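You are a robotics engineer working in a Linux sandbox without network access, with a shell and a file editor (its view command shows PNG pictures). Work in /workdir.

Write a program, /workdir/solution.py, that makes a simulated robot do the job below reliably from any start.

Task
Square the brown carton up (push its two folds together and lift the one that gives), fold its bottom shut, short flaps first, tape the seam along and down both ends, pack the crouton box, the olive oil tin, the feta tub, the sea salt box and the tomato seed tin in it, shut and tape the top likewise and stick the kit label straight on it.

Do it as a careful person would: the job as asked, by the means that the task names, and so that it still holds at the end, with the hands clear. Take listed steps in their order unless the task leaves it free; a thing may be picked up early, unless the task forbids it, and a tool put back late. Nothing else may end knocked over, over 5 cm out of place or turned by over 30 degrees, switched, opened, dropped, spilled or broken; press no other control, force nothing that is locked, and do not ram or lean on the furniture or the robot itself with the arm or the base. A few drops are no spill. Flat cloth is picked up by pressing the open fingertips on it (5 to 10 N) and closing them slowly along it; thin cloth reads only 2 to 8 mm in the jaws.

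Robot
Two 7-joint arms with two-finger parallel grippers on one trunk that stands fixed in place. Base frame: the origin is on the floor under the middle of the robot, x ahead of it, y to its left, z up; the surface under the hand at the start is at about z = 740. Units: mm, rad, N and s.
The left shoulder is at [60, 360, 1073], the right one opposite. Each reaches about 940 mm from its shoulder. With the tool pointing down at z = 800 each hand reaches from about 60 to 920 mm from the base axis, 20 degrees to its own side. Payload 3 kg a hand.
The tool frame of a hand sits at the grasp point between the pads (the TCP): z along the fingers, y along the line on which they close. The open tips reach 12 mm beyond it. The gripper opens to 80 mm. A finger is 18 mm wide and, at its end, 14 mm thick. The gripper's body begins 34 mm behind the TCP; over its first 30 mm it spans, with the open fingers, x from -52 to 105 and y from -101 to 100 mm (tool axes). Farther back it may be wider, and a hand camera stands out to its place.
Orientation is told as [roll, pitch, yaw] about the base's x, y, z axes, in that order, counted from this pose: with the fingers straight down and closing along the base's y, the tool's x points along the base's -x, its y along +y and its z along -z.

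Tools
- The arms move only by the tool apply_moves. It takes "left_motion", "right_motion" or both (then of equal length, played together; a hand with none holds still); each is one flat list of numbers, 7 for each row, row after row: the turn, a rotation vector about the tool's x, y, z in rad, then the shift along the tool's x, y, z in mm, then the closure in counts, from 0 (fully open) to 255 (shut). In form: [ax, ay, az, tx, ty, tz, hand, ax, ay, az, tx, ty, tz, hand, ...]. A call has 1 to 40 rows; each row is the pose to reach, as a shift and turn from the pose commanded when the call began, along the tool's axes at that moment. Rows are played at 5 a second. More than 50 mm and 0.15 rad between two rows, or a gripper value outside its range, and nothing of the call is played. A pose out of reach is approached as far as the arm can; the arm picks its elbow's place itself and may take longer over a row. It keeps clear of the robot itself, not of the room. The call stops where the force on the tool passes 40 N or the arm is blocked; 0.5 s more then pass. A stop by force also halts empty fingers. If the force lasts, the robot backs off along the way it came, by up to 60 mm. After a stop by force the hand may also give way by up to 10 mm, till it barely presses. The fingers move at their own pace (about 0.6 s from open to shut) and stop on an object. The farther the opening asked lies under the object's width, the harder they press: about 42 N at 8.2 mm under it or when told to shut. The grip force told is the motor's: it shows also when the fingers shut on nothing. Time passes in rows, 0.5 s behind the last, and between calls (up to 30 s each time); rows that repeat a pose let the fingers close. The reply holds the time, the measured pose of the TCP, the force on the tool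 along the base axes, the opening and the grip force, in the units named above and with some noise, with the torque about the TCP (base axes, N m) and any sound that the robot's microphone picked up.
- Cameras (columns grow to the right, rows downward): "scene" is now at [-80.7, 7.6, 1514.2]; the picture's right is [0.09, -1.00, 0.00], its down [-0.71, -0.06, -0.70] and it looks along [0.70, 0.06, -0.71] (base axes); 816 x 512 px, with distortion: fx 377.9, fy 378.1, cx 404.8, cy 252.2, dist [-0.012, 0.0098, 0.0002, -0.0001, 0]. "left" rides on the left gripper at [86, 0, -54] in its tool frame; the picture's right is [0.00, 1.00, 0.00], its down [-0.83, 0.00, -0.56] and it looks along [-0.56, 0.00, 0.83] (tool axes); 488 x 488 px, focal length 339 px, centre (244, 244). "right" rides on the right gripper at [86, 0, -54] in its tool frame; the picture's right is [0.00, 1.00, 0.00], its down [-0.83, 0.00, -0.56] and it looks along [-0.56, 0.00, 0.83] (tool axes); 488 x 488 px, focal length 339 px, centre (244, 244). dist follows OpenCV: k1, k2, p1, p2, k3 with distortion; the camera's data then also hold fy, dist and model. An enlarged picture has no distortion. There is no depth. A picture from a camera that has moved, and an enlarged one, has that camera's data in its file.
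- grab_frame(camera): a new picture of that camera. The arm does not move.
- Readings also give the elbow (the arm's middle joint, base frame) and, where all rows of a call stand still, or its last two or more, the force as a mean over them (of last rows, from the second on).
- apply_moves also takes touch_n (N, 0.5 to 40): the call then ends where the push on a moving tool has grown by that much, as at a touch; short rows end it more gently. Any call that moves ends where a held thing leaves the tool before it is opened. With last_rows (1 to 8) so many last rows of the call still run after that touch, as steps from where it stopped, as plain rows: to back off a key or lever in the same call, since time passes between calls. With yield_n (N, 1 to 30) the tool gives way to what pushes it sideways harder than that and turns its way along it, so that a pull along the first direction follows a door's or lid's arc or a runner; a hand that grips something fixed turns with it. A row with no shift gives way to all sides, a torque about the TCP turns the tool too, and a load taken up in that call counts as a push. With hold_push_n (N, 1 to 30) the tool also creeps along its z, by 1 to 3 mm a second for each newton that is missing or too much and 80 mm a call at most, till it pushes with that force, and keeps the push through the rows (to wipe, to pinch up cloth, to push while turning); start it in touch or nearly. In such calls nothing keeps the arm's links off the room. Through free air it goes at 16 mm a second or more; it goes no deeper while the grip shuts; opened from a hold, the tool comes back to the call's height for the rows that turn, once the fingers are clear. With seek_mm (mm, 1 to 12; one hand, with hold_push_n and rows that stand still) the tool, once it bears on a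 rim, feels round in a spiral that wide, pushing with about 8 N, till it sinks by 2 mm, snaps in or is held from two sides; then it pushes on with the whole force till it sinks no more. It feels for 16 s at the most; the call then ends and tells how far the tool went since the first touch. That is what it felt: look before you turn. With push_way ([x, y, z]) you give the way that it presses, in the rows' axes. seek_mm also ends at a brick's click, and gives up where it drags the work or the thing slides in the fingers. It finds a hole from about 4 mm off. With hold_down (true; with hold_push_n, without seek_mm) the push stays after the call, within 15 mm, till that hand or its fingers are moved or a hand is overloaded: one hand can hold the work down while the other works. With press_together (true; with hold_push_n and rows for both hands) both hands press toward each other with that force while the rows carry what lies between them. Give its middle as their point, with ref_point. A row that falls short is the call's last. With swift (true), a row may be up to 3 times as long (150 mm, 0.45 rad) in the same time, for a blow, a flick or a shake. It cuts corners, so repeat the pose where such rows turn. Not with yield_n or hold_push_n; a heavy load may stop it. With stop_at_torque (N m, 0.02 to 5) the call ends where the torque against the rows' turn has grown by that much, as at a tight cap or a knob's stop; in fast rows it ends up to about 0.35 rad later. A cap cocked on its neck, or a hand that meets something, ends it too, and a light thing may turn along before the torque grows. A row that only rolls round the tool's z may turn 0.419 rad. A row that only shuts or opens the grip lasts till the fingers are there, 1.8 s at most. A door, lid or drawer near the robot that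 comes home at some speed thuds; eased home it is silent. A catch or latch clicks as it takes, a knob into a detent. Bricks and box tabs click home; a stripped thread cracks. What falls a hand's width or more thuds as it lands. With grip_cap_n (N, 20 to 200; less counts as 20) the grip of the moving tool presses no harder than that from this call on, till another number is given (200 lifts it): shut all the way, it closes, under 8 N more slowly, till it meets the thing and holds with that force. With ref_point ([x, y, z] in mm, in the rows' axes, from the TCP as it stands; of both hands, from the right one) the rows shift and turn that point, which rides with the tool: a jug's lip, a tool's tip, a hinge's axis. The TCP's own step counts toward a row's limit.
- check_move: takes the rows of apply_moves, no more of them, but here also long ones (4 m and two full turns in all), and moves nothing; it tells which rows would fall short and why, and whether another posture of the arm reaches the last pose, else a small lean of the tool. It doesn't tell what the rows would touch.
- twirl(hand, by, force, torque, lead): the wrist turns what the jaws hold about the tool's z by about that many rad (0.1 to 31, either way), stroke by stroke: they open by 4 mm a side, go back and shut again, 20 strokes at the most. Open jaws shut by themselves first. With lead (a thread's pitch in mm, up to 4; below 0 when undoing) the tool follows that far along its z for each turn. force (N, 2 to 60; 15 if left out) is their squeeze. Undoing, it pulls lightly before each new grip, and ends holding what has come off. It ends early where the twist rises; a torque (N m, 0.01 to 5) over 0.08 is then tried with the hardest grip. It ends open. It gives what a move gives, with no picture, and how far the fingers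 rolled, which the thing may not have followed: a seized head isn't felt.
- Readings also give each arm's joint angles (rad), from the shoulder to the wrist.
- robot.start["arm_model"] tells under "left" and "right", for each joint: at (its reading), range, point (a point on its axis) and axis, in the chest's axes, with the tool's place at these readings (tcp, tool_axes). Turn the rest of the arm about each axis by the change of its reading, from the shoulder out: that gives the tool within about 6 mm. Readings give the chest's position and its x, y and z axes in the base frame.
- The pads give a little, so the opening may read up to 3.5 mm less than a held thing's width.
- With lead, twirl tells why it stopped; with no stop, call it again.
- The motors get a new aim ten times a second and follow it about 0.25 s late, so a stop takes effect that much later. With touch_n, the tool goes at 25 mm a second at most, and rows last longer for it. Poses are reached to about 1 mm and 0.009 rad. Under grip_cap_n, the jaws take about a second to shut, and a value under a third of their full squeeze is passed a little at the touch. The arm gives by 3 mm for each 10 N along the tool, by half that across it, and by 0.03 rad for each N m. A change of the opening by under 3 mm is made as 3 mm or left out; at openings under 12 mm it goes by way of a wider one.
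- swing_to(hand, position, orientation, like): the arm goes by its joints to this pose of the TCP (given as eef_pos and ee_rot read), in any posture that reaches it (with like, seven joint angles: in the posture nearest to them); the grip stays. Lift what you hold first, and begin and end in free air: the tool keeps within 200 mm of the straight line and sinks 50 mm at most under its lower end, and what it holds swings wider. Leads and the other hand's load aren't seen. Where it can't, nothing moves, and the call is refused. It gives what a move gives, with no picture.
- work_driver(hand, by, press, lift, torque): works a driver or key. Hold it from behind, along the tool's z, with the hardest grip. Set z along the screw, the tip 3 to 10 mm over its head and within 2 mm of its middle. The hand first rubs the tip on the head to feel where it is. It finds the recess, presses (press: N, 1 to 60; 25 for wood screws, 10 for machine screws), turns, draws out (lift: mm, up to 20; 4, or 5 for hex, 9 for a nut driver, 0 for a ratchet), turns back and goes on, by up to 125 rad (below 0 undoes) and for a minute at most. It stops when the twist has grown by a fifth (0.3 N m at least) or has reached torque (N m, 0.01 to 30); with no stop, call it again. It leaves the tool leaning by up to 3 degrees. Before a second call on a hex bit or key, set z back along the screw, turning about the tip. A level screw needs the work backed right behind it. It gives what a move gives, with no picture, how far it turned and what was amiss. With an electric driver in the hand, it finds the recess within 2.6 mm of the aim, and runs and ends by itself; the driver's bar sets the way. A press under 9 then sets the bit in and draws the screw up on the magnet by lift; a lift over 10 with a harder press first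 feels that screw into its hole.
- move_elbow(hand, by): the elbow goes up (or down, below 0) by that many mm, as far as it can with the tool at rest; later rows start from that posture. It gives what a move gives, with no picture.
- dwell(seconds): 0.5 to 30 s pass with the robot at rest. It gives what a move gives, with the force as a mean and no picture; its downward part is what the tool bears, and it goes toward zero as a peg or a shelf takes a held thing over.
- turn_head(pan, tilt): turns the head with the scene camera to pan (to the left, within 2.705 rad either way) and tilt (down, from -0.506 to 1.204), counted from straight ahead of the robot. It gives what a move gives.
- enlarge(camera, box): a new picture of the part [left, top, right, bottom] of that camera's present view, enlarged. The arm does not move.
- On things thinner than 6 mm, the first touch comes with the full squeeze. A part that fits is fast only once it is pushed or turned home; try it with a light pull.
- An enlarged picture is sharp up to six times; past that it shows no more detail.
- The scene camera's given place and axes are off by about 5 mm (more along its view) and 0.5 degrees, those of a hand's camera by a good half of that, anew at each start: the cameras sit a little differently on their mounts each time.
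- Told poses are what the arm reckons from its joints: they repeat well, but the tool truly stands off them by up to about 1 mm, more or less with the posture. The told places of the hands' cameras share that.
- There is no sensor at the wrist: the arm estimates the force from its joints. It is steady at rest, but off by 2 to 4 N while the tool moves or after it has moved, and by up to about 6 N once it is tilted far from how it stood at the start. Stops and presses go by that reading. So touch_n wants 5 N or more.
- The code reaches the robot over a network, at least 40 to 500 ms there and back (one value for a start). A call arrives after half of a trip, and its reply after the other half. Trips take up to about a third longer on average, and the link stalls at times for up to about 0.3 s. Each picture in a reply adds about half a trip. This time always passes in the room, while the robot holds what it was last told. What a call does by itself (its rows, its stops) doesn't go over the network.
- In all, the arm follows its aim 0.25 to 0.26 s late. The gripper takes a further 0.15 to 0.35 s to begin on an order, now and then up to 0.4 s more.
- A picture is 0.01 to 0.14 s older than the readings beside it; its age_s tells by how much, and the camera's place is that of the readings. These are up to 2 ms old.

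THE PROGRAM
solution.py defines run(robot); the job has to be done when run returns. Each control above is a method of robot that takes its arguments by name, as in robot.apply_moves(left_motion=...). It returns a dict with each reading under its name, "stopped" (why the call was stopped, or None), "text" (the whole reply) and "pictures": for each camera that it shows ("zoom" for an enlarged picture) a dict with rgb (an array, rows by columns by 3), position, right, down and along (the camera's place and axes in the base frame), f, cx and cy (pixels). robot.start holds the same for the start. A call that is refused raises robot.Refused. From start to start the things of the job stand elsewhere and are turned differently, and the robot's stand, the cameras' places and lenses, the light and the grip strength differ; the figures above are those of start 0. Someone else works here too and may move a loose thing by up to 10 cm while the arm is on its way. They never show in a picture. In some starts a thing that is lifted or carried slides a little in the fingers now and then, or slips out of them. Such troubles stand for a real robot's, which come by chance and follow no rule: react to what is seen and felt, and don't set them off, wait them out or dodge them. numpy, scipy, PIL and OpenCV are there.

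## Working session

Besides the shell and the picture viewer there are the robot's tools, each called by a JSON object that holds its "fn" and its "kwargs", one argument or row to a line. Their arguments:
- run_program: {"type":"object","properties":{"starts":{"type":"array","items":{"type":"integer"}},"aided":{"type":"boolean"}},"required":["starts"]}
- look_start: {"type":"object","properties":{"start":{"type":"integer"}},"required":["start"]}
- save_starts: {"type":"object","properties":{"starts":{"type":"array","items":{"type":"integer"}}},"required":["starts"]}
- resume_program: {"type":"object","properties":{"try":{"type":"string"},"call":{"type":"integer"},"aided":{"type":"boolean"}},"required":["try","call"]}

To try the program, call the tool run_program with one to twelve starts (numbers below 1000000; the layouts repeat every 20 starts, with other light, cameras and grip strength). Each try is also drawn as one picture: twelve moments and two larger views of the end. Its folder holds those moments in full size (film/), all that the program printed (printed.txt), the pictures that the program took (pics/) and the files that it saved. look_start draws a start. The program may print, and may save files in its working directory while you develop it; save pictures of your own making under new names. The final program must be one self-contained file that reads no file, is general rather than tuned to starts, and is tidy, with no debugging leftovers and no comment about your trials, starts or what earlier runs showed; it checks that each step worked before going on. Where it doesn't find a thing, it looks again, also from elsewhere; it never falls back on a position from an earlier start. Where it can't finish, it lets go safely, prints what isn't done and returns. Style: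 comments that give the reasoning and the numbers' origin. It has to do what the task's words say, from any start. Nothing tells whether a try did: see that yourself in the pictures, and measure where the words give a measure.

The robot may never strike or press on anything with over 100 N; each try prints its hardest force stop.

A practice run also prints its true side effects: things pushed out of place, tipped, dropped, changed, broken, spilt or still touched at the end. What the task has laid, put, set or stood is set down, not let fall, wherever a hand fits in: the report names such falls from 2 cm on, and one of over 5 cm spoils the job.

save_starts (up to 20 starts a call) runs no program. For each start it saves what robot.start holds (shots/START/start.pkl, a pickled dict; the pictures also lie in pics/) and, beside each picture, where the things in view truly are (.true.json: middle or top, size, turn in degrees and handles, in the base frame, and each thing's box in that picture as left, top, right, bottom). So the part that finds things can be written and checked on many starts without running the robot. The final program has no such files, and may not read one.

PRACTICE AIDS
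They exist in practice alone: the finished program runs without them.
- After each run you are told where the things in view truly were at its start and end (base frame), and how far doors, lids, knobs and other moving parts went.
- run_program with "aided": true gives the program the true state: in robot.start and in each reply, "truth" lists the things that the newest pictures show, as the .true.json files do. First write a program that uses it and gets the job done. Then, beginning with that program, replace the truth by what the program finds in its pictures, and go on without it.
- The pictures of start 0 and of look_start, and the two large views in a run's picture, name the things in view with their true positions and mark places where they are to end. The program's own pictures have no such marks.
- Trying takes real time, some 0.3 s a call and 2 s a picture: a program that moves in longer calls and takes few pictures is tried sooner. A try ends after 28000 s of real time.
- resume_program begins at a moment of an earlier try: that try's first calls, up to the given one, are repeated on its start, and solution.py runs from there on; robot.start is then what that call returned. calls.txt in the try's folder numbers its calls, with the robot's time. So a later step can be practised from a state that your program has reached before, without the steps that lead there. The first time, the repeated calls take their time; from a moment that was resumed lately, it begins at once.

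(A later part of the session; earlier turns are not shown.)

```bash
cd /workdir && cat src/55_goods.py src/60_erect.py src/65_shut.py src/67_tape.py
```

```text
# ---------------------------------------------------------------------------------------------
# Handling the goods

CARRY_LEVEL = TABLE + 270  # the goods then pass over the open flaps
GENTLE = 20  # the lightest grip there is; the goods are light cartons and tubs


def drag(arms, force, **paths):
    """Press on a thing with the fingertips and draw it along: they hold better than the table does."""
    arms.move(25, **{h: [shifted(p[0], 14 * Z)] for h, p in paths.items()})
    arms.move(CREEP, **{h: [shifted(p[0], 4 * Z)] for h, p in paths.items()})
    if arms.press(force, 16, **{h: -Z for h in paths}):
        arms.move(**{h: [shifted(s, arms.aim[h][0] - p[0][0]) for s in p] for h, p in paths.items()})
    arms.nudge(**{h: 12 * Z for h in paths})
    arms.nudge(FAST, **{h: 90 * Z for h in paths})


def gap_to(blocks, *steps):
    points = np.concatenate([hand_points(s) for s in steps])
    return min(box.distance(points).min() for box in blocks)


def hand_for(box):
    return 'left' if box.centre[1] > -60 else 'right'


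def easiest(hand, options, blocks):
    """Of several paths, the one with most room for the hand and most freedom for the arm."""
    def worth(path):
        return min(gap_to(blocks, *path), 14) + 25 * min(margin([(hand, [shifted(path[0], 70 * Z)] + path)]), 0.4)

    return max(options, key=worth)


def draw_out(job, name):
    """Slide one of the goods to where the hand has room to grasp it."""
    box, hand = job.seen[name], hand_for(job.seen[name])
    goal = job.room.without(name).for_good(box, np.r_[job.clutter, skin(job.carton.block()) if job.carton else job.clutter],
                                           sliding=True)
    by = np.r_[goal[:2] - box.centre[:2], 0]
    presses = [(box.at((0, 0, box.half[2] + 12)), rz(yaw) @ DOWN, 12) for yaw in range(-180, 180, 15)]
    path = easiest(hand, [[p, shifted(p, by)] for p in presses], job.blocks(name))
    job.go(**{hand: [shifted(path[0], 70 * Z)] + path})
    if job.look(name, [hand]) < 12:
        box = job.seen[name]
        drag(job.arms, 6, **{hand: [shifted(p, box.at((0, 0, box.half[2] + 12)) - path[0][0]) for p in path]})
        job.put(name, Box(box.centre + by, box.axes, 2 * box.half))


def pick(job, name):
    """Take one of the goods from the table; tells with which hand. The grip is its block in the tool's axes."""
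    arms = job.arms
    for hand, held in job.held.items():
        if held == name:
            return hand
    if name not in job.room.things:
        job.find_again(name)
    for _ in range(7):
        hand = hand_for(job.seen[name])

        def grasps():
            return [[grasp(job.seen[name], turned)] for turned in (0, 180)]

        step = easiest(hand, grasps(), job.blocks(name))[0]
        if gap_to(job.blocks(name), step) < 7:
            draw_out(job, name)
            continue
        job.go(**{hand: [shifted(step, 70 * Z), step]})
        arms.jaws(rest=0, cap=200, **{hand: step[2]})
        if job.look(name, [hand]) > 25:
            continue
        box, step = job.seen[name], min(grasps(), key=lambda g: distance(g[0], step)[1])[0]
        if gap_to(job.blocks(name), step) < 4:
            continue
        arms.move(25, **{hand: [shifted(step, 45 * Z), shifted(step, 24 * Z)]})
        if not arms.move(touch=10, **{hand: [step]}):
            arms.jaws(cap=GENTLE, **{hand: 0})
            if abs(arms.opening(hand) + 1.5 - 2 * box.half[1]) < 5:
                p, r = arms.pose(hand)
                job.hold(hand, name, Box((box.centre - p) @ r * (1, 0, 1), r.T @ box.axes, 2 * box.half),
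                         [(0, 0, 14, norm(box.half))])
                arms.move(**{hand: [shifted(step, 20 * Z, 0)]})
                arms.lift(TABLE + 170, hand)
                return hand
            arms.jaws(**{hand: step[2]})
        arms.nudge(25, **{hand: 70 * Z})
    raise Unfinished(f'cannot pick up the {name}')


def set_aside(job, name, zone):
    """Put one of the goods down where it is out of the way of the work."""
    arms = job.arms
    hand = pick(job, name)
    size = 2 * job.grip[hand].half
    goal = job.room.for_good(job.seen[name], np.r_[job.clutter, zone])
    box = standing(goal, goal[2], size)
    step = easiest(hand, [[grasp(box, turned)] for turned in (0, 180)], job.blocks())[0]
    job.go(**{hand: [shifted(step, 70 * Z, 0), step]})
    arms.move(25, **{hand: [shifted(step, 15 * Z, 0)]})
    arms.move(CREEP, touch=8, **{hand: [shifted(step, 0, 0)]})
    job.let_go(hand, step[2])
    arms.nudge(25, **{hand: 70 * Z})
    job.put(name, box)


# ---------------------------------------------------------------------------------------------
# Squaring the carton up

def make_room(job):
    """Choose the places of the whole job, clear them, and slide the flat carton to the first one."""
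    flat, room = job.seen['flat carton'], job.room.without('flat carton')
    squaring = room.for_squaring(flat)
    room = room.without(*squaring.hinder)
    _, before, after = room.for_turning()
    tube = room.without(*before.hinder, *after.hinder).for_tube(before.place)
    job.tube_place, job.work_place = tube.place, before.place
    choices = squaring, before, after, tube
    note('plan', *[f'[{_f(c.place)}] {c.cost:.0f} {c.hinder or ""}' for c in choices], 'flat', _f(flat))  # DEV
    for name in GOODS:
        if any(name in c.hinder for c in choices):
            job.attempt(set_aside, name, np.concatenate([c.zone for c in choices]))
    if norm(squaring.place - flat) > 0:
        def presses(place):
            return [placed(((0, s * 110, TABLE + 24), leaning(s, 0), FOLD_OPENING), np.r_[place[:2], 0], rz(place[2]))
                    for s in (1, -1)]

        job.go(**pair([[shifted(s, 90 * Z) for s in presses(flat)], presses(flat), presses(squaring.place)]))
        if job.look('flat carton', HANDS) < 15:
            drag(job.arms, 7, **pair([presses(p) for p in np.linspace(job.seen['flat carton'], squaring.place, 5)]))
            job.put('flat carton', squaring.place)


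def open_tube(job):
    """Push the folds together till the tube is at its stop, and hold it by its short walls."""
    arms, flat = job.arms, job.seen['flat carton']
    arms.move(25, **pair([folds(flat, 2, 8, 60), folds(flat, 2, 8, 12)]))
    arms.move(CREEP, **pair([folds(flat, 2, 8), folds(flat, 2)]))
    try:
        arms.move(**pair([folds(flat, angle) for angle in np.linspace(2, 30, 12)]))
    except Stopped:
        return False
    arms.move(**pair([folds(flat, angle) for angle in np.linspace(34, 126, 24)]))
    middle = np.r_[flat[:2], TABLE + 175] + rz(flat[2]) @ (0, 50, 0)
    arms.move(**pair([tube_grip(middle, rz(flat[2]), 8)]))
    free = {h: arms.force(h) for h in HANDS}
    arms.move(CREEP, **pair([tube_grip(middle, rz(flat[2]), -4)]))
    note('tube grip', [_f((arms.force(h) - free[h]) @ rz(flat[2])) for h in HANDS])  # DEV
    return True


def square_up(job):
    """Open the flat carton and stand it on its top flaps."""
    arms = job.arms
    for _ in range(5):
        make_room(job)
        flat, (*xy, yaw) = job.seen['flat carton'], job.tube_place
        job.go(**pair([folds(flat, 2, 8, 110)] + [folds(flat, angle) for angle in (2, 55, 90, 126)]
                      + tube_turn(xy, yaw) + tube_release(xy, yaw)))
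        moved = job.look('flat carton', HANDS)
        note('flat', _f(job.seen['flat carton'], 1), 'moved %.1f' % moved, true_carton())  # DEV
        if moved > 9:
            continue
        if open_tube(job):
            break
        arms.move(**pair([folds(flat, 2, 8, 5), folds(flat, 2, 8, 110)]))
    else:
        raise Unfinished('the carton does not open')
    job.remove('flat carton')
    arms.nudge(**{h: 60 * Z for h in HANDS})
    arms.move(15, **pair(tube_turn(xy, yaw)))
    stood, *away = tube_release(xy, yaw)
    arms.move(20, rest=0, **pair([[shifted(s, 14 * Z) for s in stood]]))
    arms.move(CREEP, **pair([stood]))
    arms.move(**pair(away[:2]))
    arms.move(FAST, **pair(away[2:]))
    # Let go, the tube springs back to about 103 degrees.
    job.carton = Carton(xy, yaw - 43, True, 13)


def carry_square(job, goal):
    """Take the carton by its short flaps, pull it square and set it down at the goal."""
    arms, c = job.arms, job.carton

    def grips(carton, opening, up=0):
        return [carton.short_flap_grip(SIDE[h], opening, up) for h in HANDS]

    now = np.r_[c.xy, c.yaw, c.skew]
    way = [Carton(x[:2], x[2], c.bottom_up, x[3]) for x in np.linspace(now, np.r_[goal, 0], 8)]
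    job.go(**pair([grips(c, 48, 60), grips(c, 48), grips(way[-1], 48)]))
    arms.jaws(rest=0, cap=200, left=48, right=48)
    arms.move(20, **pair([grips(c, 48)]))
    arms.jaws(left=0, right=0)
    if all(1 < arms.opening(h) < 6 for h in HANDS):
        arms.move(**pair([grips(there, 0, 9) for there in way]))
        arms.move(CREEP, **pair([grips(way[-1], 0)]))
        job.carton = way[-1]
    arms.jaws(left=40, right=40)
    arms.nudge(25, left=60 * Z, right=60 * Z)


def stand_square(job):
    for _ in range(4):
        c = job.look_at_carton(job.carton, (10, 5, 5, 4))
        if abs(c.skew) < 2.5 and norm((np.r_[c.xy, c.yaw] - job.work_place) * (1, 1, 2)) < 12:
            return
        carry_square(job, job.work_place)
    raise Unfinished('the carton does not stay square')


# ---------------------------------------------------------------------------------------------
# Folding the flaps

def fold_flaps(job):
    """Fold the short flaps, then the long ones over them.

    A long flap jams on the short ones' side edges unless these are right down, and all spring back.
    So each hand holds a short flap down with one finger while its jaws bend the near long flap over.
    """
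    arms, c = job.arms, job.come_to_carton(lambda c: {h: c.folding(SIDE[h]) for h in HANDS})

    def both(*pose, **more):
        return [c.straddle(SIDE[h], *pose, **more) for h in HANDS]

    def edge(hand, opening, roll, **more):
        return c.straddle(SIDE[hand], 89.5, 22.5, opening, roll, **more)

    def unhook(hand):
        """The inner finger is wedged between the two flaps. Drawn upward, it would take the carton along."""
        step = edge(hand, 14, 38)
        arms.move(rest=3, **{hand: [step, shifted(step, 4 * SIDE[hand] * step[1][:, 1])]})
        arms.move(5, **{hand: [edge(hand, 14, 38, up=8, out=14)]})

    arms.jaws(rest=0, cap=200, left=24, right=24)
    arms.move(25, **pair([both(0, 35, 24, gap=35)]))
    arms.move(**pair([both(0, 35, 24, gap=6)] + [both(a, 35, 24) for a in range(0, 26, 5)]))
    arms.jaws(left=7, right=7)
    arms.move(**pair([both(a, np.interp(a, (25, 70, 89.5), (35, 19, 22.5)), 7) for a in np.linspace(30, 89.5, 13)]))
    arms.jaws(left=0, right=0)
    arms.move(**pair([both(89.5, 22.5, 0, roll) for roll in np.linspace(0, 38, 11)]))
    # The long flap now holds the short ones. The left hand takes it higher up and bends it further.
    unhook('left')
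    arms.move(left=[edge('left', 22, 37, up=20, out=14), edge('left', 22, 36, up=42)])
    arms.jaws(left=0)
    unhook('right')
    arms.move(right=[edge('right', 22, 37, up=25, out=50)])
    arms.move(left=[shifted(edge('left', 0, roll, up=42), -1.5 * Z) for roll in (40, 45, 50, 55)])
    # The right hand takes the flap over, shuts it, and pins the carton down against the next push.
    c.flaps[:] = 54, 0, 88, 88
    arms.nudge(25, right=c.frame @ (0, -20, 70))
    job.go(right=[shifted(c.push(-1, 53, 30), 75 * Z), c.push(-1, 53), c.push(-1, 90)])
    arms.move(25, right=[c.push(-1, 53, 25)])
    arms.move(right=[c.push(-1, 53, gap) for gap in (8, 4, 0)])
    arms.jaws(left=22)
    arms.move(left=[edge('left', 22, 54, up=42, out=50)])
    arms.move(right=[c.push(-1, a) for a in range(55, 91, 5)] + [c.push(-1, 90, gap) for gap in (-3, -6)])
    c.flaps[0] = 90
    arms.nudge(25, left=c.frame @ (0, 20, 70))
    job.go(left=[shifted(c.push(1, 0, 20), 70 * Z), c.push(1, 0), c.push(1, 90)])
    arms.move(25, left=[c.push(1, 0, 20)])
    arms.move(left=[c.push(1, 0, 6)] + [c.push(1, a) for a in range(0, 91, 5)] + [c.push(1, 90, -3)])
    arms.move(**pair([[c.push(SIDE[h], a) for h in HANDS] for a in range(88, 29, -5)]))
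    arms.move(25, **{h: [shifted(c.push(SIDE[h], 30, 15), c.frame @ (0, SIDE[h] * 40, 80))] for h in HANDS})


def shut(job):
    """Creased to 90 degrees, the long flaps spring back half way; that keeps the short ones down."""
    fold_flaps(job)
    job.look_at_carton(job.carton.with_flaps(CREASED), (7, 4, 1, 7))


def shut_bottom(job):
    shut(job)


def shut_top(job):
    job.look_at_carton(job.carton)
    shut(job)


# ---------------------------------------------------------------------------------------------
# Taping

def take_gun(job):
    arms = job.arms

    def grip():
        return shifted(placed(GUN_GRIP, *job.seen['tape gun']), 0, 42)

    if 'tape gun' not in job.room.things:
        job.find_again('tape gun')
    for _ in range(5):
        job.go(right=[shifted(back(grip(), 70), 60 * Z), grip()])
        if job.look('tape gun', ['right']) > 25:
            continue
        arms.move(25, right=[back(grip(), 70), back(grip(), 30)])
        if not arms.move(touch=10, right=[grip()]):
            arms.jaws(cap=200, right=0)
            if abs(arms.opening('right') - 22) < 4:
                job.gun_home = job.gun_home or job.seen['tape gun']
                job.hold('right', 'tape gun', GUN_GRIP, np.c_[(GUN_BALLS[:, :3] - GUN_GRIP[0]) @ GUN_GRIP[1], GUN_BALLS[:, 3]])
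                arms.nudge(right=30 * Z)
                arms.nudge(25, right=80 * Z)
                return
            arms.jaws(right=42)
        arms.move(25, right=[back(grip(), 70)])
    raise Unfinished('cannot pick up the tape gun')


def put_gun_back(job):
    arms = job.arms
    if 'right' not in job.held:
        take_gun(job)
    step = placed(job.grip['right'], *job.gun_home)
    job.go(right=[shifted(step, 110 * Z), step])
    arms.move(25, right=[shifted(step, 40 * Z)])
    arms.move(6, right=[shifted(step, 8 * Z)])  # a gun that has tipped in the jaws lands 20 mm early
    arms.move(CREEP, right=[shifted(step, Z)])
    job.let_go('right', 42)
    job.put('tape gun', job.gun_home)
    arms.ease(25, right=[back(arms.aim['right'], 60), shifted(back(arms.aim['right'], 60), 60 * Z)])


def lay_tape(job):
    """Run the gun up the right end, along the seam and down the left end, and cut the tape."""
    def hold(c):
        """The left hand shuts both flaps with its open jaws, which leave the tape's lane free."""
        return [c.fingers_on(1, 0, 62, height, 64, 50) for height in (120, 60, 0)]

    def gun(y, height, angle):
        return placed(job.grip['right'], *c.gun(y, height, angle))

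    def roller():
        """Where the roller is aimed: along the seam, and above the top."""
        return ((gun_at(arms.aim['right'], job.grip['right'])[0] - c.origin) @ c.frame - 7.5 * Z)[1:]

    def tell(tag):  # DEV
        note(tag, _f(roller(), 1), 'F', _f(arms.force('right') @ c.frame), 'T', _f(arms.reading['right_torque'] @ c.frame, 1), '|', _f(arms.force('left') @ c.frame), arms.heard.count('rip'), 'snap' in arms.heard)  # DEV

    arms = job.arms
    if 'right' not in job.held:
        take_gun(job)
    c = job.come_to_carton(lambda c: {'right': [placed(job.grip['right'], *c.gun(*way)) for way in [(-175, 80, 5)] + TAPE_WAY],
                                      'left': hold(c)})
    grip = find_gun_grip(job.views, arms.pose('right'), job.grip['right'])
    if grip is None:
        put_gun_back(job)
        raise Stopped('the gun does not sit right in the jaws')
    job.grip['right'], along = grip, c.frame @ Y
    true_gun()  # DEV
    arms.move(20, left=hold(c)[1:2])
    free = {'left': arms.force('left')}
    arms.move(7, left=hold(c)[2:])
    arms.press(20, 14, free, left=-Z)
    tell('held')  # DEV
    arms.move(25, right=[gun(-175, 80, 5), gun(-170, -45, 5)])
    arms.move(right=[gun(-150, -45, 5), gun(-144, -45, 5)])
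    # The roller, 12 mm in radius, presses with about 6 N when aimed 7 mm too deep. The arm's reading of
    # the force is too rough to go by alone; but the tape rips when it sticks, which it does from 4 N on.
    free, arms.heard = {'right': arms.force('right')}, ''
    for wall in (-131, -129, -127, -125):
        stuck = 'rip' in arms.heard
        arms.move(CREEP, right=[gun(wall, -45, 5)])
        if stuck:
            break
    tell('wall')  # DEV
    if 'rip' not in arms.heard:
        raise Stopped('the tape does not stick')
    arms.move(6, right=[gun(wall, -3, 5)] + [gun(-END - (-END - wall) * cos(a), -3 + 12.5 * sin(a), 5) for a in (20, 45, 70, 90)]
              + [gun(-105, 9.5, 5)])
    tell('corner')  # DEV
    arms.press(7, 6, free, right=-Z)
    top = roller()[1]
    tell('top')  # DEV
    arms.move(right=[gun(-20, top, 5)])
    # 100 mm of tape hold the flaps down.
    arms.nudge(6, left=12 * Z)
    arms.ease(FAST, left=[shifted(arms.aim['left'], c.frame @ (0, 110, 110))])
    job.stand_by('left')
    arms.move(right=[gun(112, top, 5)])
    tell('end')  # DEV
    # To roll down the end the gun must trail far over, and the left hand must hold the carton again.
    arms.move(right=[gun(112, 24, 5)] + [gun(112, 24, angle) for angle in np.linspace(5, -58, 9)])
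    holds = [c.fingers_on(1, 45, -50, height, 17) for height in (70, 0)]
    job.go(left=holds)
    arms.move(20, left=[shifted(holds[1], 10 * Z)])
    free = {'left': arms.force('left')}
    arms.move(CREEP, left=[holds[1]])
    arms.press(18, 11, free, left=-Z)
    tell('held')  # DEV
    # Pressed on while it rounds this corner, the roller would hook behind it.
    arms.move(5, right=[gun(118, 14, -58)] + [gun(END + 16 * sin(a), 16 * cos(a), -58) for a in (0, 30, 60, 90)]
              + [gun(END + 16, -12, -58)])
    free = {'right': arms.force('right')}
    arms.move(CREEP, right=[gun(132, -12, -58)])
    arms.press(7, 3.5, free, right=-along)
    wall, arms.heard = roller()[0], ''
    tell('wall')  # DEV
    arms.move(6, right=[gun(wall, -TAIL, -58)])
    tell('down')  # DEV
    for angle in range(-48, -27, 4):  # tipped up, the gun sets its blade on the tape
        arms.move(right=[gun(wall, -TAIL, angle)])
        if 'snap' in arms.heard:
            break
    tell(angle)  # DEV
    job.carton = c.with_flaps(SHUT, True)
    arms.move(right=[gun(150, -TAIL, angle)])
    arms.ease(25, right=[gun(150, -50, -55), gun(148, 35, -55)], left=[shifted(holds[0], 30 * Z)])
    job.stand_by('left')
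    arms.ease(30, right=[gun(100, 45, -50), gun(60, 45, 5), gun(-175, 70, 5)])


def tape(job):
    for _ in range(3):
        job.attempt(lay_tape)
        job.attempt(put_gun_back)
        c = job.look_at_carton(job.carton)
        DEBUG[:] = [0]; note('taped', _f(taped_share(job.views, c), 2), _f([d.min() for d in DEBUG[1:]], 2)); DEBUG.clear()  # DEV
        if c.taped and taped_share(job.views, c).min() > 0.7:
            return
    raise Unfinished('the tape does not hold all along')


def tape_bottom(job):
    tape(job)


def tape_top(job):
    tape(job)
```

```bash
cd /workdir && cat src/70_pack.py src/75_label.py src/90_run.py dev/harness.py dev/build.py dev/v0.py dev/ck.py
```

```text
# ---------------------------------------------------------------------------------------------
# Turning the carton upright and packing it

def turn_upright(job):
    arms, c = job.arms, job.carton
    job.look_round()
    height, before, after = job.room.for_turning(np.array([[*c.xy, c.yaw]]))
    note('turn', height, *[f'[{_f(c.place)}] {c.cost:.0f} {c.hinder or ""}' for c in (before, after)])  # DEV
    for name in GOODS:
        if name in before.hinder | after.hinder:
            job.attempt(set_aside, name, np.r_[before.zone, after.zone])
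    goal = Carton(after.place[:2], after.place[2], False, -c.skew)

    def grip(gap, up=0):
        return wall_grip(np.r_[c.xy, height + up], c.yaw, 0, gap)

    job.go(**pair([grip(18, 130)] + turn_over(c, goal, height)))
    if job.see_carton(HANDS) > 7:
        job.look_at_carton(job.carton)
        raise Stopped('the carton has been moved')
    job.carton = c
    arms.move(25, **pair([grip(18, 35)]))
    arms.move(**pair([grip(12), grip(6)]))
    free = {h: arms.force(h) for h in HANDS}
    arms.move(CREEP, **pair([grip(-3.3)]))
    note('wall grip', [_f((arms.force(h) - free[h]) @ c.frame) for h in HANDS])  # DEV
    *way, stood = turn_over(c, goal, height)
    arms.move(18, **pair(way + [[shifted(s, 35 * Z) for s in stood]]))
    arms.move(**pair([[shifted(s, 8 * Z) for s in stood]]))
    arms.move(CREEP, **pair([stood]))
    apart = {h: SIDE[h] * goal.frame @ Y for h in HANDS}
    arms.nudge(6, **{h: 18 * apart[h] for h in HANDS})
    arms.nudge(25, **{h: 130 * Z + 20 * apart[h] for h in HANDS})
    job.look_at_carton(goal)


FLOOR = TABLE + 2 * CARD  # on the short flaps; between them the floor is one layer lower
RIM = TABLE + 98  # the underside of the short flaps when they are shut
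LOWEST = TABLE + 44  # with the grasp point any lower, the wrist would sit on the open flaps


def see_packed(job, name, hand, expected=None):
    """Look down into the carton for one of the goods, and note where it lies in it."""
    job.packed.pop(name, None)
    job.go(**{hand: [job.carton.inside(0, CARRY_LEVEL, job.arms.aim[hand][2])]})
    job.see_carton([hand])
    c, views, box = job.carton, job.views[:1], None
    walls = [standing(np.multiply(out, (SHORT / 2 + 60, LONG / 2 + 60)), 0, (*(420 - 300 * np.abs(out)), 185))
             for out in ((1, 0), (-1, 0), (0, 1), (0, -1))]  # thick, to shut out all that lies round the carton
    others = [c.box(b) for b in walls + list(job.packed.values())]
    if expected:
        expected = c.box(expected)
        size, foot = 2 * expected.half, expected.centre[2] - expected.half[2]
        x, quality = fit(good_model(size, foot), (*expected.centre[:2], expected.yaw()), (5, 5, 6), views, others)
        box = standing(x, x[2], size, foot) if quality > 0.58 else None
        note('expected', name, 'q%.2f' % quality)  # DEV
    box = box or find_good(name, views, near(c.xy, 150), others, [FLOOR - 2] + [top_of(b) for b in job.packed.values()])
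    if box:
        job.packed[name] = Box((box.centre - np.r_[c.xy, 0]) @ c.frame, c.frame.T @ box.axes, 2 * box.half)
    t = _P.truth[name]; note('packed', name, name in job.packed and _f([*job.packed[name].centre, job.packed[name].yaw(), 2 * job.packed[name].half[2]]), 'true', _f((np.array(t['centre']) - c.origin * (1, 1, 0)) @ c.frame), round(t['yaw'] - c.yaw), t['tilt'])  # DEV
    return name in job.packed


def top_of(box):
    return box.centre[2] + box.half[2]


def push_to_end(job, hand, end, box):
    """The hand is too long to reach the ends; but jaws that open behind a thing push it there."""
    arms, c = job.arms, job.carton
    width, over = 2 * box.half[1], top_of(box) + 20
    arms.move(20, **{hand: [c.inside(0, over + 20, arms.aim[hand][2])]})
    arms.jaws(cap=200, **{hand: 0})
    arms.move(**{hand: [c.inside(-end * 26, over, 0, -end * 10)]})
    if not arms.move(touch=9, **{hand: [c.inside(-end * 26, LOWEST, 0, -end * 10)]}):
        last = end * (LONG / 2 - 4 - width - 54)  # a finger's outer face is 54 from the middle of the open jaws
        arms.move(6, **{hand: [c.inside(0, LOWEST, 0)] + [c.inside(last * u, LOWEST, 80 * u) for u in np.linspace(0, 1, 12)]})
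        arms.move(6, **{hand: [c.inside(0, LOWEST + 5, 60)]})
    return standing((26, end * (LONG / 2 - 4 - width / 2)), 0, 2 * box.half, FLOOR)


def lower_in(job, hand, end):
    """Set the thing down in the middle, on what lies there, or a little toward an end. Returns its block."""
    arms, held = job.arms, job.grip[hand]
    floor = max([FLOOR - CARD * (end == 0)] + [top_of(b) for b in job.packed.values()
                                              if b.distance(np.array([26, end * 20, b.centre[2]])) < 12])
    level = max(LOWEST, floor + held.centre[2] + held.half[2])
    c = job.come_to_carton(lambda c: {hand: [c.inside(0, CARRY_LEVEL, 0), c.inside(0, level, 0)]})
    arms.move(25, **{hand: [c.inside(0, TABLE + 180, 0)]})
    # Its fingers may have let the thing slide down, so the hand feels for the floor.
    if not arms.move(touch=9, **{hand: [c.inside(0, level + 24, 0), c.inside(end * 20, level + 10, 0, end * 9)]}):
        arms.move(CREEP, touch=7, **{hand: [c.inside(end * 20, level, 0, end * 9)]})
    note('lowered', 'level %.1f' % level, _f(arms.pose(hand)[0], 1), _f(arms.force(hand) @ c.frame), _f(arms.joints(hand), 1))  # DEV
    if arms.pose(hand)[0][2] > level + 19:
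        raise Stopped('something is in the way in the carton')
    job.let_go(hand, 2 * held.half[1] + 12)
    return standing((26, end * 28), 0, 2 * held.half, floor)


def put_in(job, name, end):
    """Pack one of the goods, unless it is there already, and see that it lies where it should."""
    arms, hand = job.arms, hand_for(job.seen[name])
    job.stand_by(*[h for h in HANDS if h != hand and abs(arms.aim[h][0][1]) < 400])
    lost = name not in job.room.things and name not in job.held.values()
    if not (lost and see_packed(job, name, hand)):
        hand = pick(job, name)
        box = lower_in(job, hand, end)
        if end:
            box = push_to_end(job, hand, end, box)
        arms.move(20, **{hand: [job.carton.inside(0, z, arms.aim[hand][2]) for z in (top_of(box) + 30, CARRY_LEVEL)]})
        if not see_packed(job, name, hand, box):
            raise Stopped(f'the {name} is not in the carton')
    if top_of(job.packed[name]) > RIM:
        raise Unfinished(f'the {name} stands too high in the carton')


def pack(job):
    """The two long things go to the ends; the other three are stacked between them, 90 mm high."""
    for name, end in zip(GOODS, (1, -1, 0, 0, 0)):
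        if name not in job.packed:
            job.attempt(put_in, name, end)


# ---------------------------------------------------------------------------------------------
# The label

def take_label(job):
    arms = job.arms

    def grip(away=0, up=0):
        label = job.seen['kit label']
        return shifted(label_grip(label, 28), rz(label[2]) @ (-away, 0, up))

    for _ in range(5):
        job.go(left=[grip(60, 90), grip(25), grip(), grip(-10, 130)])
        if job.look('kit label', ['left']) > 25:
            continue
        arms.move(20, left=[grip(30, 25), grip(30, 5)])
        # The label's end sticks where it first meets the lower finger: 16 mm from its tip.
        arms.move(5, left=[grip(30, -14), grip(-1, -14), grip()])
        arms.jaws(cap=200, left=0)
        arms.move(6, left=[shifted(grip(-away, up), 0, 0) for away, up in ((0, 20), (10, 60), (10, 130))])
        arms.ease(25, left=[shifted(grip(60, 140), 0, 0)])
        # The jaws cannot feel a label; but it must be gone from the feeder.
        area = near(job.seen['kit label'], 110)
        if find_label([job.eyes.hand('left'), job.eyes.scene(area)], area) is None:
            job.room.things['feeder'] = job.room.things['kit label'][1:]
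            job.hold('left', 'kit label', None, [(0, 0, 40, 42), (0, 0, 85, 42)])
            return
        arms.jaws(left=28)
    raise Unfinished('cannot pick up the label')


def lay_label(job):
    arms = job.arms
    job.stand_by('right')
    if 'left' not in job.held:
        take_label(job)
    c = job.come_to_carton(lambda c: {'left': [c.label(0, 50), c.label(0), c.label(85.5, away=40)]})
    arms.move(left=[c.label(0, 8)])
    arms.ease(5, left=[c.label(0, -1), c.label(55, -1), c.label(68, -1)])
    arms.move(CREEP, touch=6, left=[c.label(85.5, -0.5)])
    note('laid', _f(arms.force('left') @ c.frame), arms.heard[-60:])  # DEV


def leave_label(job):
    """The glue also sticks to the lower finger, so the right hand holds the label down while that leaves."""
    arms, c = job.arms, job.carton
    holds = [c.fingers_on(-1, -42, -42, height, 30, 42) for height in (70, 0)]
    job.go(right=holds)
    arms.move(20, right=[shifted(holds[1], 10 * Z)])
    arms.move(CREEP, right=[shifted(holds[1], 3 * Z)])
    arms.press(8, 10, right=-Z)
    job.let_go('left', 12)
    arms.ease(5, left=[back(arms.aim['left'], 40)])
    arms.ease(FAST, left=[shifted(arms.aim['left'], c.frame @ (0, 80, 100))])
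    arms.nudge(right=20 * Z)


def rub_label(job):
    """Press the label on all along, and see that it lies flat and straight."""
    arms, c = job.arms, job.carton
    job.stand_by('left')
    if arms.aim['right'][0][2] > c.origin[2] + 100:
        job.go(right=[c.fingers_on(-1, -42, y, height, 30) for y, height in ((-43, 60), (43, 0))])
    for y in (-43, -14, 14, 43):
        arms.move(20, right=[c.fingers_on(-1, -42, y, height, 30) for height in (25, 10)])
        arms.move(CREEP, right=[c.fingers_on(-1, -42, y, 2, 30)])
        arms.press(8, 8, right=-Z)
        arms.nudge(right=22 * Z)
    arms.nudge(FAST, right=80 * Z)
    c = job.look_at_carton(c, (7, 4, 1, 0))
    x, quality = fit(lambda x: (c.at(LABEL_EDGES @ rz(x[2] - 90).T + (x[0], x[1], 8)), []), (-42, 0, 0), (7, 12, 5), job.views)
    t = _P.truth['kit label']; note('label', _f(x, 1), 'q%.2f' % quality, 'true', _f((np.array(t['centre']) - c.origin) @ c.frame, 1), round(t['yaw'] - c.yaw + 90, 1), t['tilt'])  # DEV
    if quality < 0.5 or abs(x[2]) > 5:
        raise Unfinished('the label does not lie flat and straight on the carton')


def stick_label(job):
    for step in (lay_label, leave_label, rub_label):
        job.attempt(step)
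    job.stand_by(*HANDS)


STAGES = ((survey, 'finding the things'), (square_up, 'squaring the carton'), (stand_square, 'squaring the carton'),
          (shut_bottom, 'folding the bottom'),
          (tape_bottom, 'taping the bottom'), (turn_upright, 'turning the carton upright'), (pack, 'packing'),
          (shut_top, 'folding the top'), (tape_top, 'taping the top'), (stick_label, 'sticking on the label'))
# ======== dev harness ========
import pickle as _pk, zlib as _z, base64 as _b64, sys as _sys, types as _ty, io as _io, traceback as _tb, time as _tm
class _Proxy:
    def __init__(s, robot, calls):
        s._r, s.calls, s.start, s.Refused, s.truth, s.refused = robot, calls, robot.start, robot.Refused, {}, 0
        s.note(robot.start); s.log = open('log.txt', 'w')
    def note(s, r):
        T = r.get('truth') or []
        if isinstance(T, dict): T = T.get('things', T)
        s.new = {t['name']: t for t in T}; s.truth.update(s.new)
    was = {}
    def changes(s, r):
        out = ''
        for n, t in s.new.items():
            if n not in (*GOODS, 'brown carton', 'green tape gun', 'kit label'): continue
            p, where, a = np.array(t['centre']), 'at', np.array([t['yaw'], t['tilt']], float)
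            for h in HANDS:
                if h + '_eef_pos' in r and r[h + '_finger_force'] > 5 and n != 'brown carton' and len(_J.arms.load[h]) and norm(p - r[h + '_eef_pos']) < (70 if n in ('green tape gun', 'kit label') else 40):
                    R = Rotation.from_euler('xyz', r[h + '_ee_rot']).as_matrix() @ DOWN
                    p, where = (p - r[h + '_eef_pos']) @ R, 'IN' + h[0]
                    if n == 'green tape gun': p = np.r_[p, (np.array(t['handles'][0]) - r[h + '_eef_pos']) @ R]
            if where == 'at' and 'left_eef_pos' not in r and s.was.get(n, ('at',))[0] != 'at': continue
            o = s.was.get(n)
            if o is None or o[0] != where or norm(o[1] - p) > (3.5 if where == 'at' else 2.8) or (where == 'at' and np.abs(wrap(a - o[2])).max() > 2.5):
                out += f" [{n.split()[-2]} {where} {_f(p)} y{a[0]:.0f} t{a[1]:.0f}" + (f" d{norm(o[1] - p):.0f}" if o and o[0] == where else '') + ']'; s.was[n] = where, p, a
        return out
    def __getattr__(s, name):
        f = getattr(s._r, name)
        def g(**kw):
            try: r = f(**kw)
            except s.Refused as e:
                s.refused += 1; s.calls += REFUSED_COUNTS; print('refused', name, str(e)[:100], file=s.log); raise
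            s.calls += 1; s.note(r)
            fr = _sys._getframe(1); chain = []
            while fr and fr.f_code.co_name != 'run': chain.append(fr.f_code.co_name); fr = fr.f_back
            t = f"{s.calls} {'<'.join(c for c in chain if c[0] != '<')} "
            if 'left_eef_pos' in r and name != 'grab_frame':
                t += f"t{r['time']} " + ' '.join(f"{h[0]}:{_f(r[h+'_eef_pos'])} F {_f(r[h+'_ft_force'])} o{r[h+'_opening']:.0f}" for h in HANDS)
            t += ' '.join(' ' + l for l in r.get('text', '').split('\n') if l.startswith('heard') or 'fall short' in l) + (' STOP ' + r['stopped'][:110] if r.get('stopped') else '')
            print(t + s.changes(r), file=s.log, flush=True)
            return r
        return g
REFUSED_COUNTS = 0
def _f(v, d=0): return ' '.join(f'%.{d}f' % x for x in v)
def true_carton():
    T = _P.truth; t = T.get('brown carton')
    if not t: return ''
    a = {''.join(w[0] for w in n.split()[2:]): round(v['now']) for n, v in T.items() if 'now' in v and abs(v['now']) > 0.5}
    return f"TRUE C {_f(t['centre'])} y{t['yaw']:.0f} t{t['tilt']} " + ' '.join(f'{k}={v}' for k, v in sorted(a.items()))
def true_gun():
    t = _P.truth['green tape gun']; o, G = gun_at(_J.arms.pose('right'), _J.grip['right'])
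    note('gun off', _f((np.array(t['centre']) - o) @ G - (-141.5, 49.5, 0), 1), '| handle', _f((np.array(t['handles'][0]) - o) @ G - (-234, 32.7, 0), 1), 'green tape gun' in _P.new)
def snap(name): pass
def note(*a):
    if not QUIET or str(a[0]).startswith('FAILED'): print(*a)
    print('#', *a, file=_P.log, flush=True)
QUIET = True
def film(name, P, r=200):
    c = _J.eyes.wide; u = c.project(np.array(P, float)); k = r * c.f / norm(np.array(P) - c.eye)
    p = _P.enlarge(camera='scene', box=[int(v) for v in np.r_[np.clip(u - k * np.array([1.6, 1]), 0, c.size), np.clip(u + k * np.array([1.6, 1]), 0, c.size)]])
    cv2.imwrite(f'f{_P.calls:04d}_{name}.png', p['pictures']['zoom']['rgb'][..., ::-1])
_mod = _ty.ModuleType('sol'); _sys.modules['sol'] = _mod
for _n, _c in list(globals().items()):
    if isinstance(_c, type) and _c.__module__ == __name__: _c.__module__ = 'sol'; setattr(_mod, _n, _c)
class _Pickler(_pk.Pickler):
    def persistent_id(s, o):
        if isinstance(o, _Proxy): return 'robot'
        if isinstance(o, dict) and 'pictures' in o: return 'reading'
        if isinstance(o, np.ndarray) and o.size > 100000: return 'none'
class _Unpickler(_pk.Unpickler):
    def persistent_load(s, k): return {'robot': _P, 'reading': _P.start, 'none': None}[k]
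_VIEWS = []; _view = Eyes.view; _STAGE = ['']
def _saving(self, picture, camera):
    v = _view(self, picture, camera)
    _VIEWS.append(dict(rgb=cv2.imencode('.png', v.rgb[..., ::-1])[1], f=v.f, cx=v.centre[0], cy=v.centre[1], position=v.told[0], right=v.told[1][:, 0], down=v.told[1][:, 1], along=v.told[1][:, 2], tag=camera,
                       screen=cv2.imencode('.png', v.screen.astype(np.uint8))[1], call=_P.calls, stage=_STAGE[0], truth=dict(_P.truth), new=list(_P.new), poses={h: (*self.arms.pose(h), self.arms.opening(h)) for h in HANDS},
                       carton=_J.carton and dict(_J.carton.__dict__)))
    return v
Eyes.view = _saving
def run(robot):
    global _P, _J
    _t0 = _tm.time()
    st = _pk.loads(_z.decompress(_b64.b64decode(STATE))) if STATE else None
    _P = _Proxy(robot, st['calls'] if st else 0)
    _J = job = _Unpickler(_io.BytesIO(st['job'])).load() if st else Job(_P)
    names = [s.__name__ for s, _ in STAGES]
    if st: _P.truth.update(st['truth'])
    try:
        for i, (stage, _) in enumerate(STAGES):
            if st and i < names.index(st['stage']): continue
            _STAGE[0] = stage.__name__
            f = _io.BytesIO(); _Pickler(f).dump(job)
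            _pk.dump(dict(calls=_P.calls, stage=stage.__name__, job=f.getvalue(), truth=_P.truth), open(f'ck_{stage.__name__}.pkl', 'wb'))
            if stage.__name__ == UNTIL: break
            print('#####', stage.__name__, file=_P.log, flush=True)
            job.attempt(globals()[stage.__name__])
        else: print('ALL DONE')
    except Exception as e:
        note('FAILED in', _STAGE[0], 'call', _P.calls, repr(e)[:300], [f'{f.name}:{f.lineno}' for f in _tb.extract_tb(e.__traceback__)[1:]])
        try: film('fail', [550, -30, 850], 330)
        except Exception: pass
    finally:
        _pk.dump(dict(views=_VIEWS, mounts=job.eyes.mounts, tints=job.eyes.tints), open('views.pkl', 'wb'))
        print('calls', _P.calls, 'refused', _P.refused, 't', job.arms.reading['time'], 'wall %.0f' % (_tm.time() - _t0))
"""build.py [--final] [--from RUN_DIR STAGE] [--until STAGE] [--extra FILE] [--set PYTHON]"""
import sys,glob,base64,zlib,pickle
a=sys.argv[1:]; opt=lambda k,n=1:a[a.index(k)+1:a.index(k)+1+n] if k in a else None
s=''.join(open(f).read() for f in sorted(glob.glob('/workdir/src/*.py')))
if '--final' in a: s=''.join(l for l in s.splitlines(True) if not l.rstrip().endswith('# DEV'))
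else:
    state=None
    if opt('--from',2):
        run,stage=opt('--from',2); d=glob.glob(f'/workdir/runs/{run}*')[0]; raw=open(f'{d}/ck_{stage}.pkl','rb').read()
        state=base64.b64encode(zlib.compress(raw)).decode(); print('resume',d.split('/')[-1],'call',pickle.loads(raw)['calls'])
    s+=f'\nSTATE={state!r}\nUNTIL={(opt("--until") or [None])[0]!r}\n'+open('/workdir/dev/harness.py').read()
    if opt('--extra'): s+='\n'+open(opt('--extra')[0]).read()
    if opt('--set'): s+='\n'+opt('--set')[0]+'\n'
compile(s,'solution.py','exec'); open('/workdir/solution.py','w').write(s)
import sys,time,pickle,glob,numpy as np,cv2
sys.path.insert(0,'/workdir/dev')
from sv import load
def src(*names):
    G={'__name__':'sol'}
    for n in names or ['']:
        for f in sorted(glob.glob(f'/workdir/src/{n}*.py')): exec(compile(open(f).read(),f,'exec'),G)
    return G
TR=pickle.load(open('/workdir/sv/truths.pkl','rb'))
def unpack(G,p):
    p=dict(p); p['rgb']=cv2.imdecode(p['rgb'],1)[...,::-1]; v=G['View'](p,p['tag']); v.screen=cv2.imdecode(p["screen"],0); v.info=p; return v
def views(G,s,cal=True):
    P=load(s)['pics'][1:]; E=pickle.load(open('/workdir/sv/cal.pkl','rb'))[s]
    V=[G['View'](p,p['tag'] if p['tag'] in ('left','right') else 'scene') for p in P]
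    for v in V:
        v.mount(E[v.camera])
        if v.camera!='scene': v.screen[335:,:125]=1; v.screen[335:,363:]=1
    t=G['tints'](V); G['TINT']=t
    return [v.tint(t[v.camera]) for v in V]
def flat_truth(T):
    t=T['brown carton']; a=np.radians(t['yaw']); return np.array(t['centre'][:2])+85*np.array([np.cos(a),np.sin(a)]),t['yaw']+90
def run_views(G,run,sel=lambda p:True):
    D=pickle.load(open(sorted(glob.glob(f'/workdir/runs/{run}*'))[0]+'/views.pkl','rb'))
    return [unpack(G,p).mount(D['mounts'][p['tag']]).tint(D['tints'][p['tag']]) for p in D["views"] if sel(p)]
def carton_of(G,v):
    k=v.info['carton']; return G['Carton'](k['xy'],k['yaw'],k['bottom_up'],k['skew'],k['flaps'],k.get('taped',False))
def show(G,v,c=None,h=300,E=None,P=()):
    im=masked(v)
    if E is None: E,P=(c or carton_of(G,v)).outline()
    for e in E:
        p=np.linspace(e[0],e[1],12); p=p[v.shows(p,P)]
        for u in v.project(p): cv2.circle(im,(int(u[0]*8-4),int(u[1]*8-4)),10,(255,255,0),-1,cv2.LINE_AA,3)
    return fitw(im,h)
def crop(v,P,edges=None,r=60,out=190,col=(255,255,0),more=None):
    uv=v.project(P); k=r*v.f/np.linalg.norm(P-v.eye); z=out/(2*k)
    M=np.array([[z,0,out/2-z*(uv[0]-.5)-.5],[0,z,out/2-z*(uv[1]-.5)-.5]]); im=cv2.warpAffine(masked(v),M,(out,out),flags=cv2.INTER_CUBIC)
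    for E,c in ((edges,col),(more,(255,0,255))):
        if E is not None:
            for e in E:
                p=e[0]+(e[1]-e[0])*np.linspace(0,1,max(2,int(np.linalg.norm(e[1]-e[0])*out/r/16)))[:,None]
                for u in (v.project(p)-uv)*z+out/2-.5: cv2.circle(im,(int(round(u[0]*8)),int(round(u[1]*8))),6,c,-1,cv2.LINE_AA,3)
    return im
def masked(v):
    im=v.rgb[...,::-1].copy(); m=v.screen.astype(np.uint8); im[cv2.dilate(m,np.ones((3,3)))>m]=(0,0,255); return im
def sheet(rows,f='/tmp/a.png'):
    w=max(sum(t.shape[1] for t in r) for r in rows)
    cv2.imwrite(f,np.vstack([np.pad(np.hstack(r),((0,0),(0,w-np.hstack(r).shape[1]),(0,0))) for r in rows]))
def fitw(im,h): return cv2.resize(im,(im.shape[1]*h//im.shape[0],h),interpolation=cv2.INTER_AREA)
import sys,types,pickle,io,glob
from v0 import *
def job_of(G,run,stage):
    m=types.ModuleType('sol'); m.__dict__.update(G); sys.modules['sol']=m
    st=pickle.load(open(f'/workdir/runs/{run}/ck_{stage}.pkl','rb'))
    class U(pickle.Unpickler):
        def persistent_load(s,k): return None
    G.update(note=print,_f=lambda v,d=0:' '.join(f'%.{d}f'%x for x in v))
    return U(io.BytesIO(st['job'])).load(),st['truth']
```

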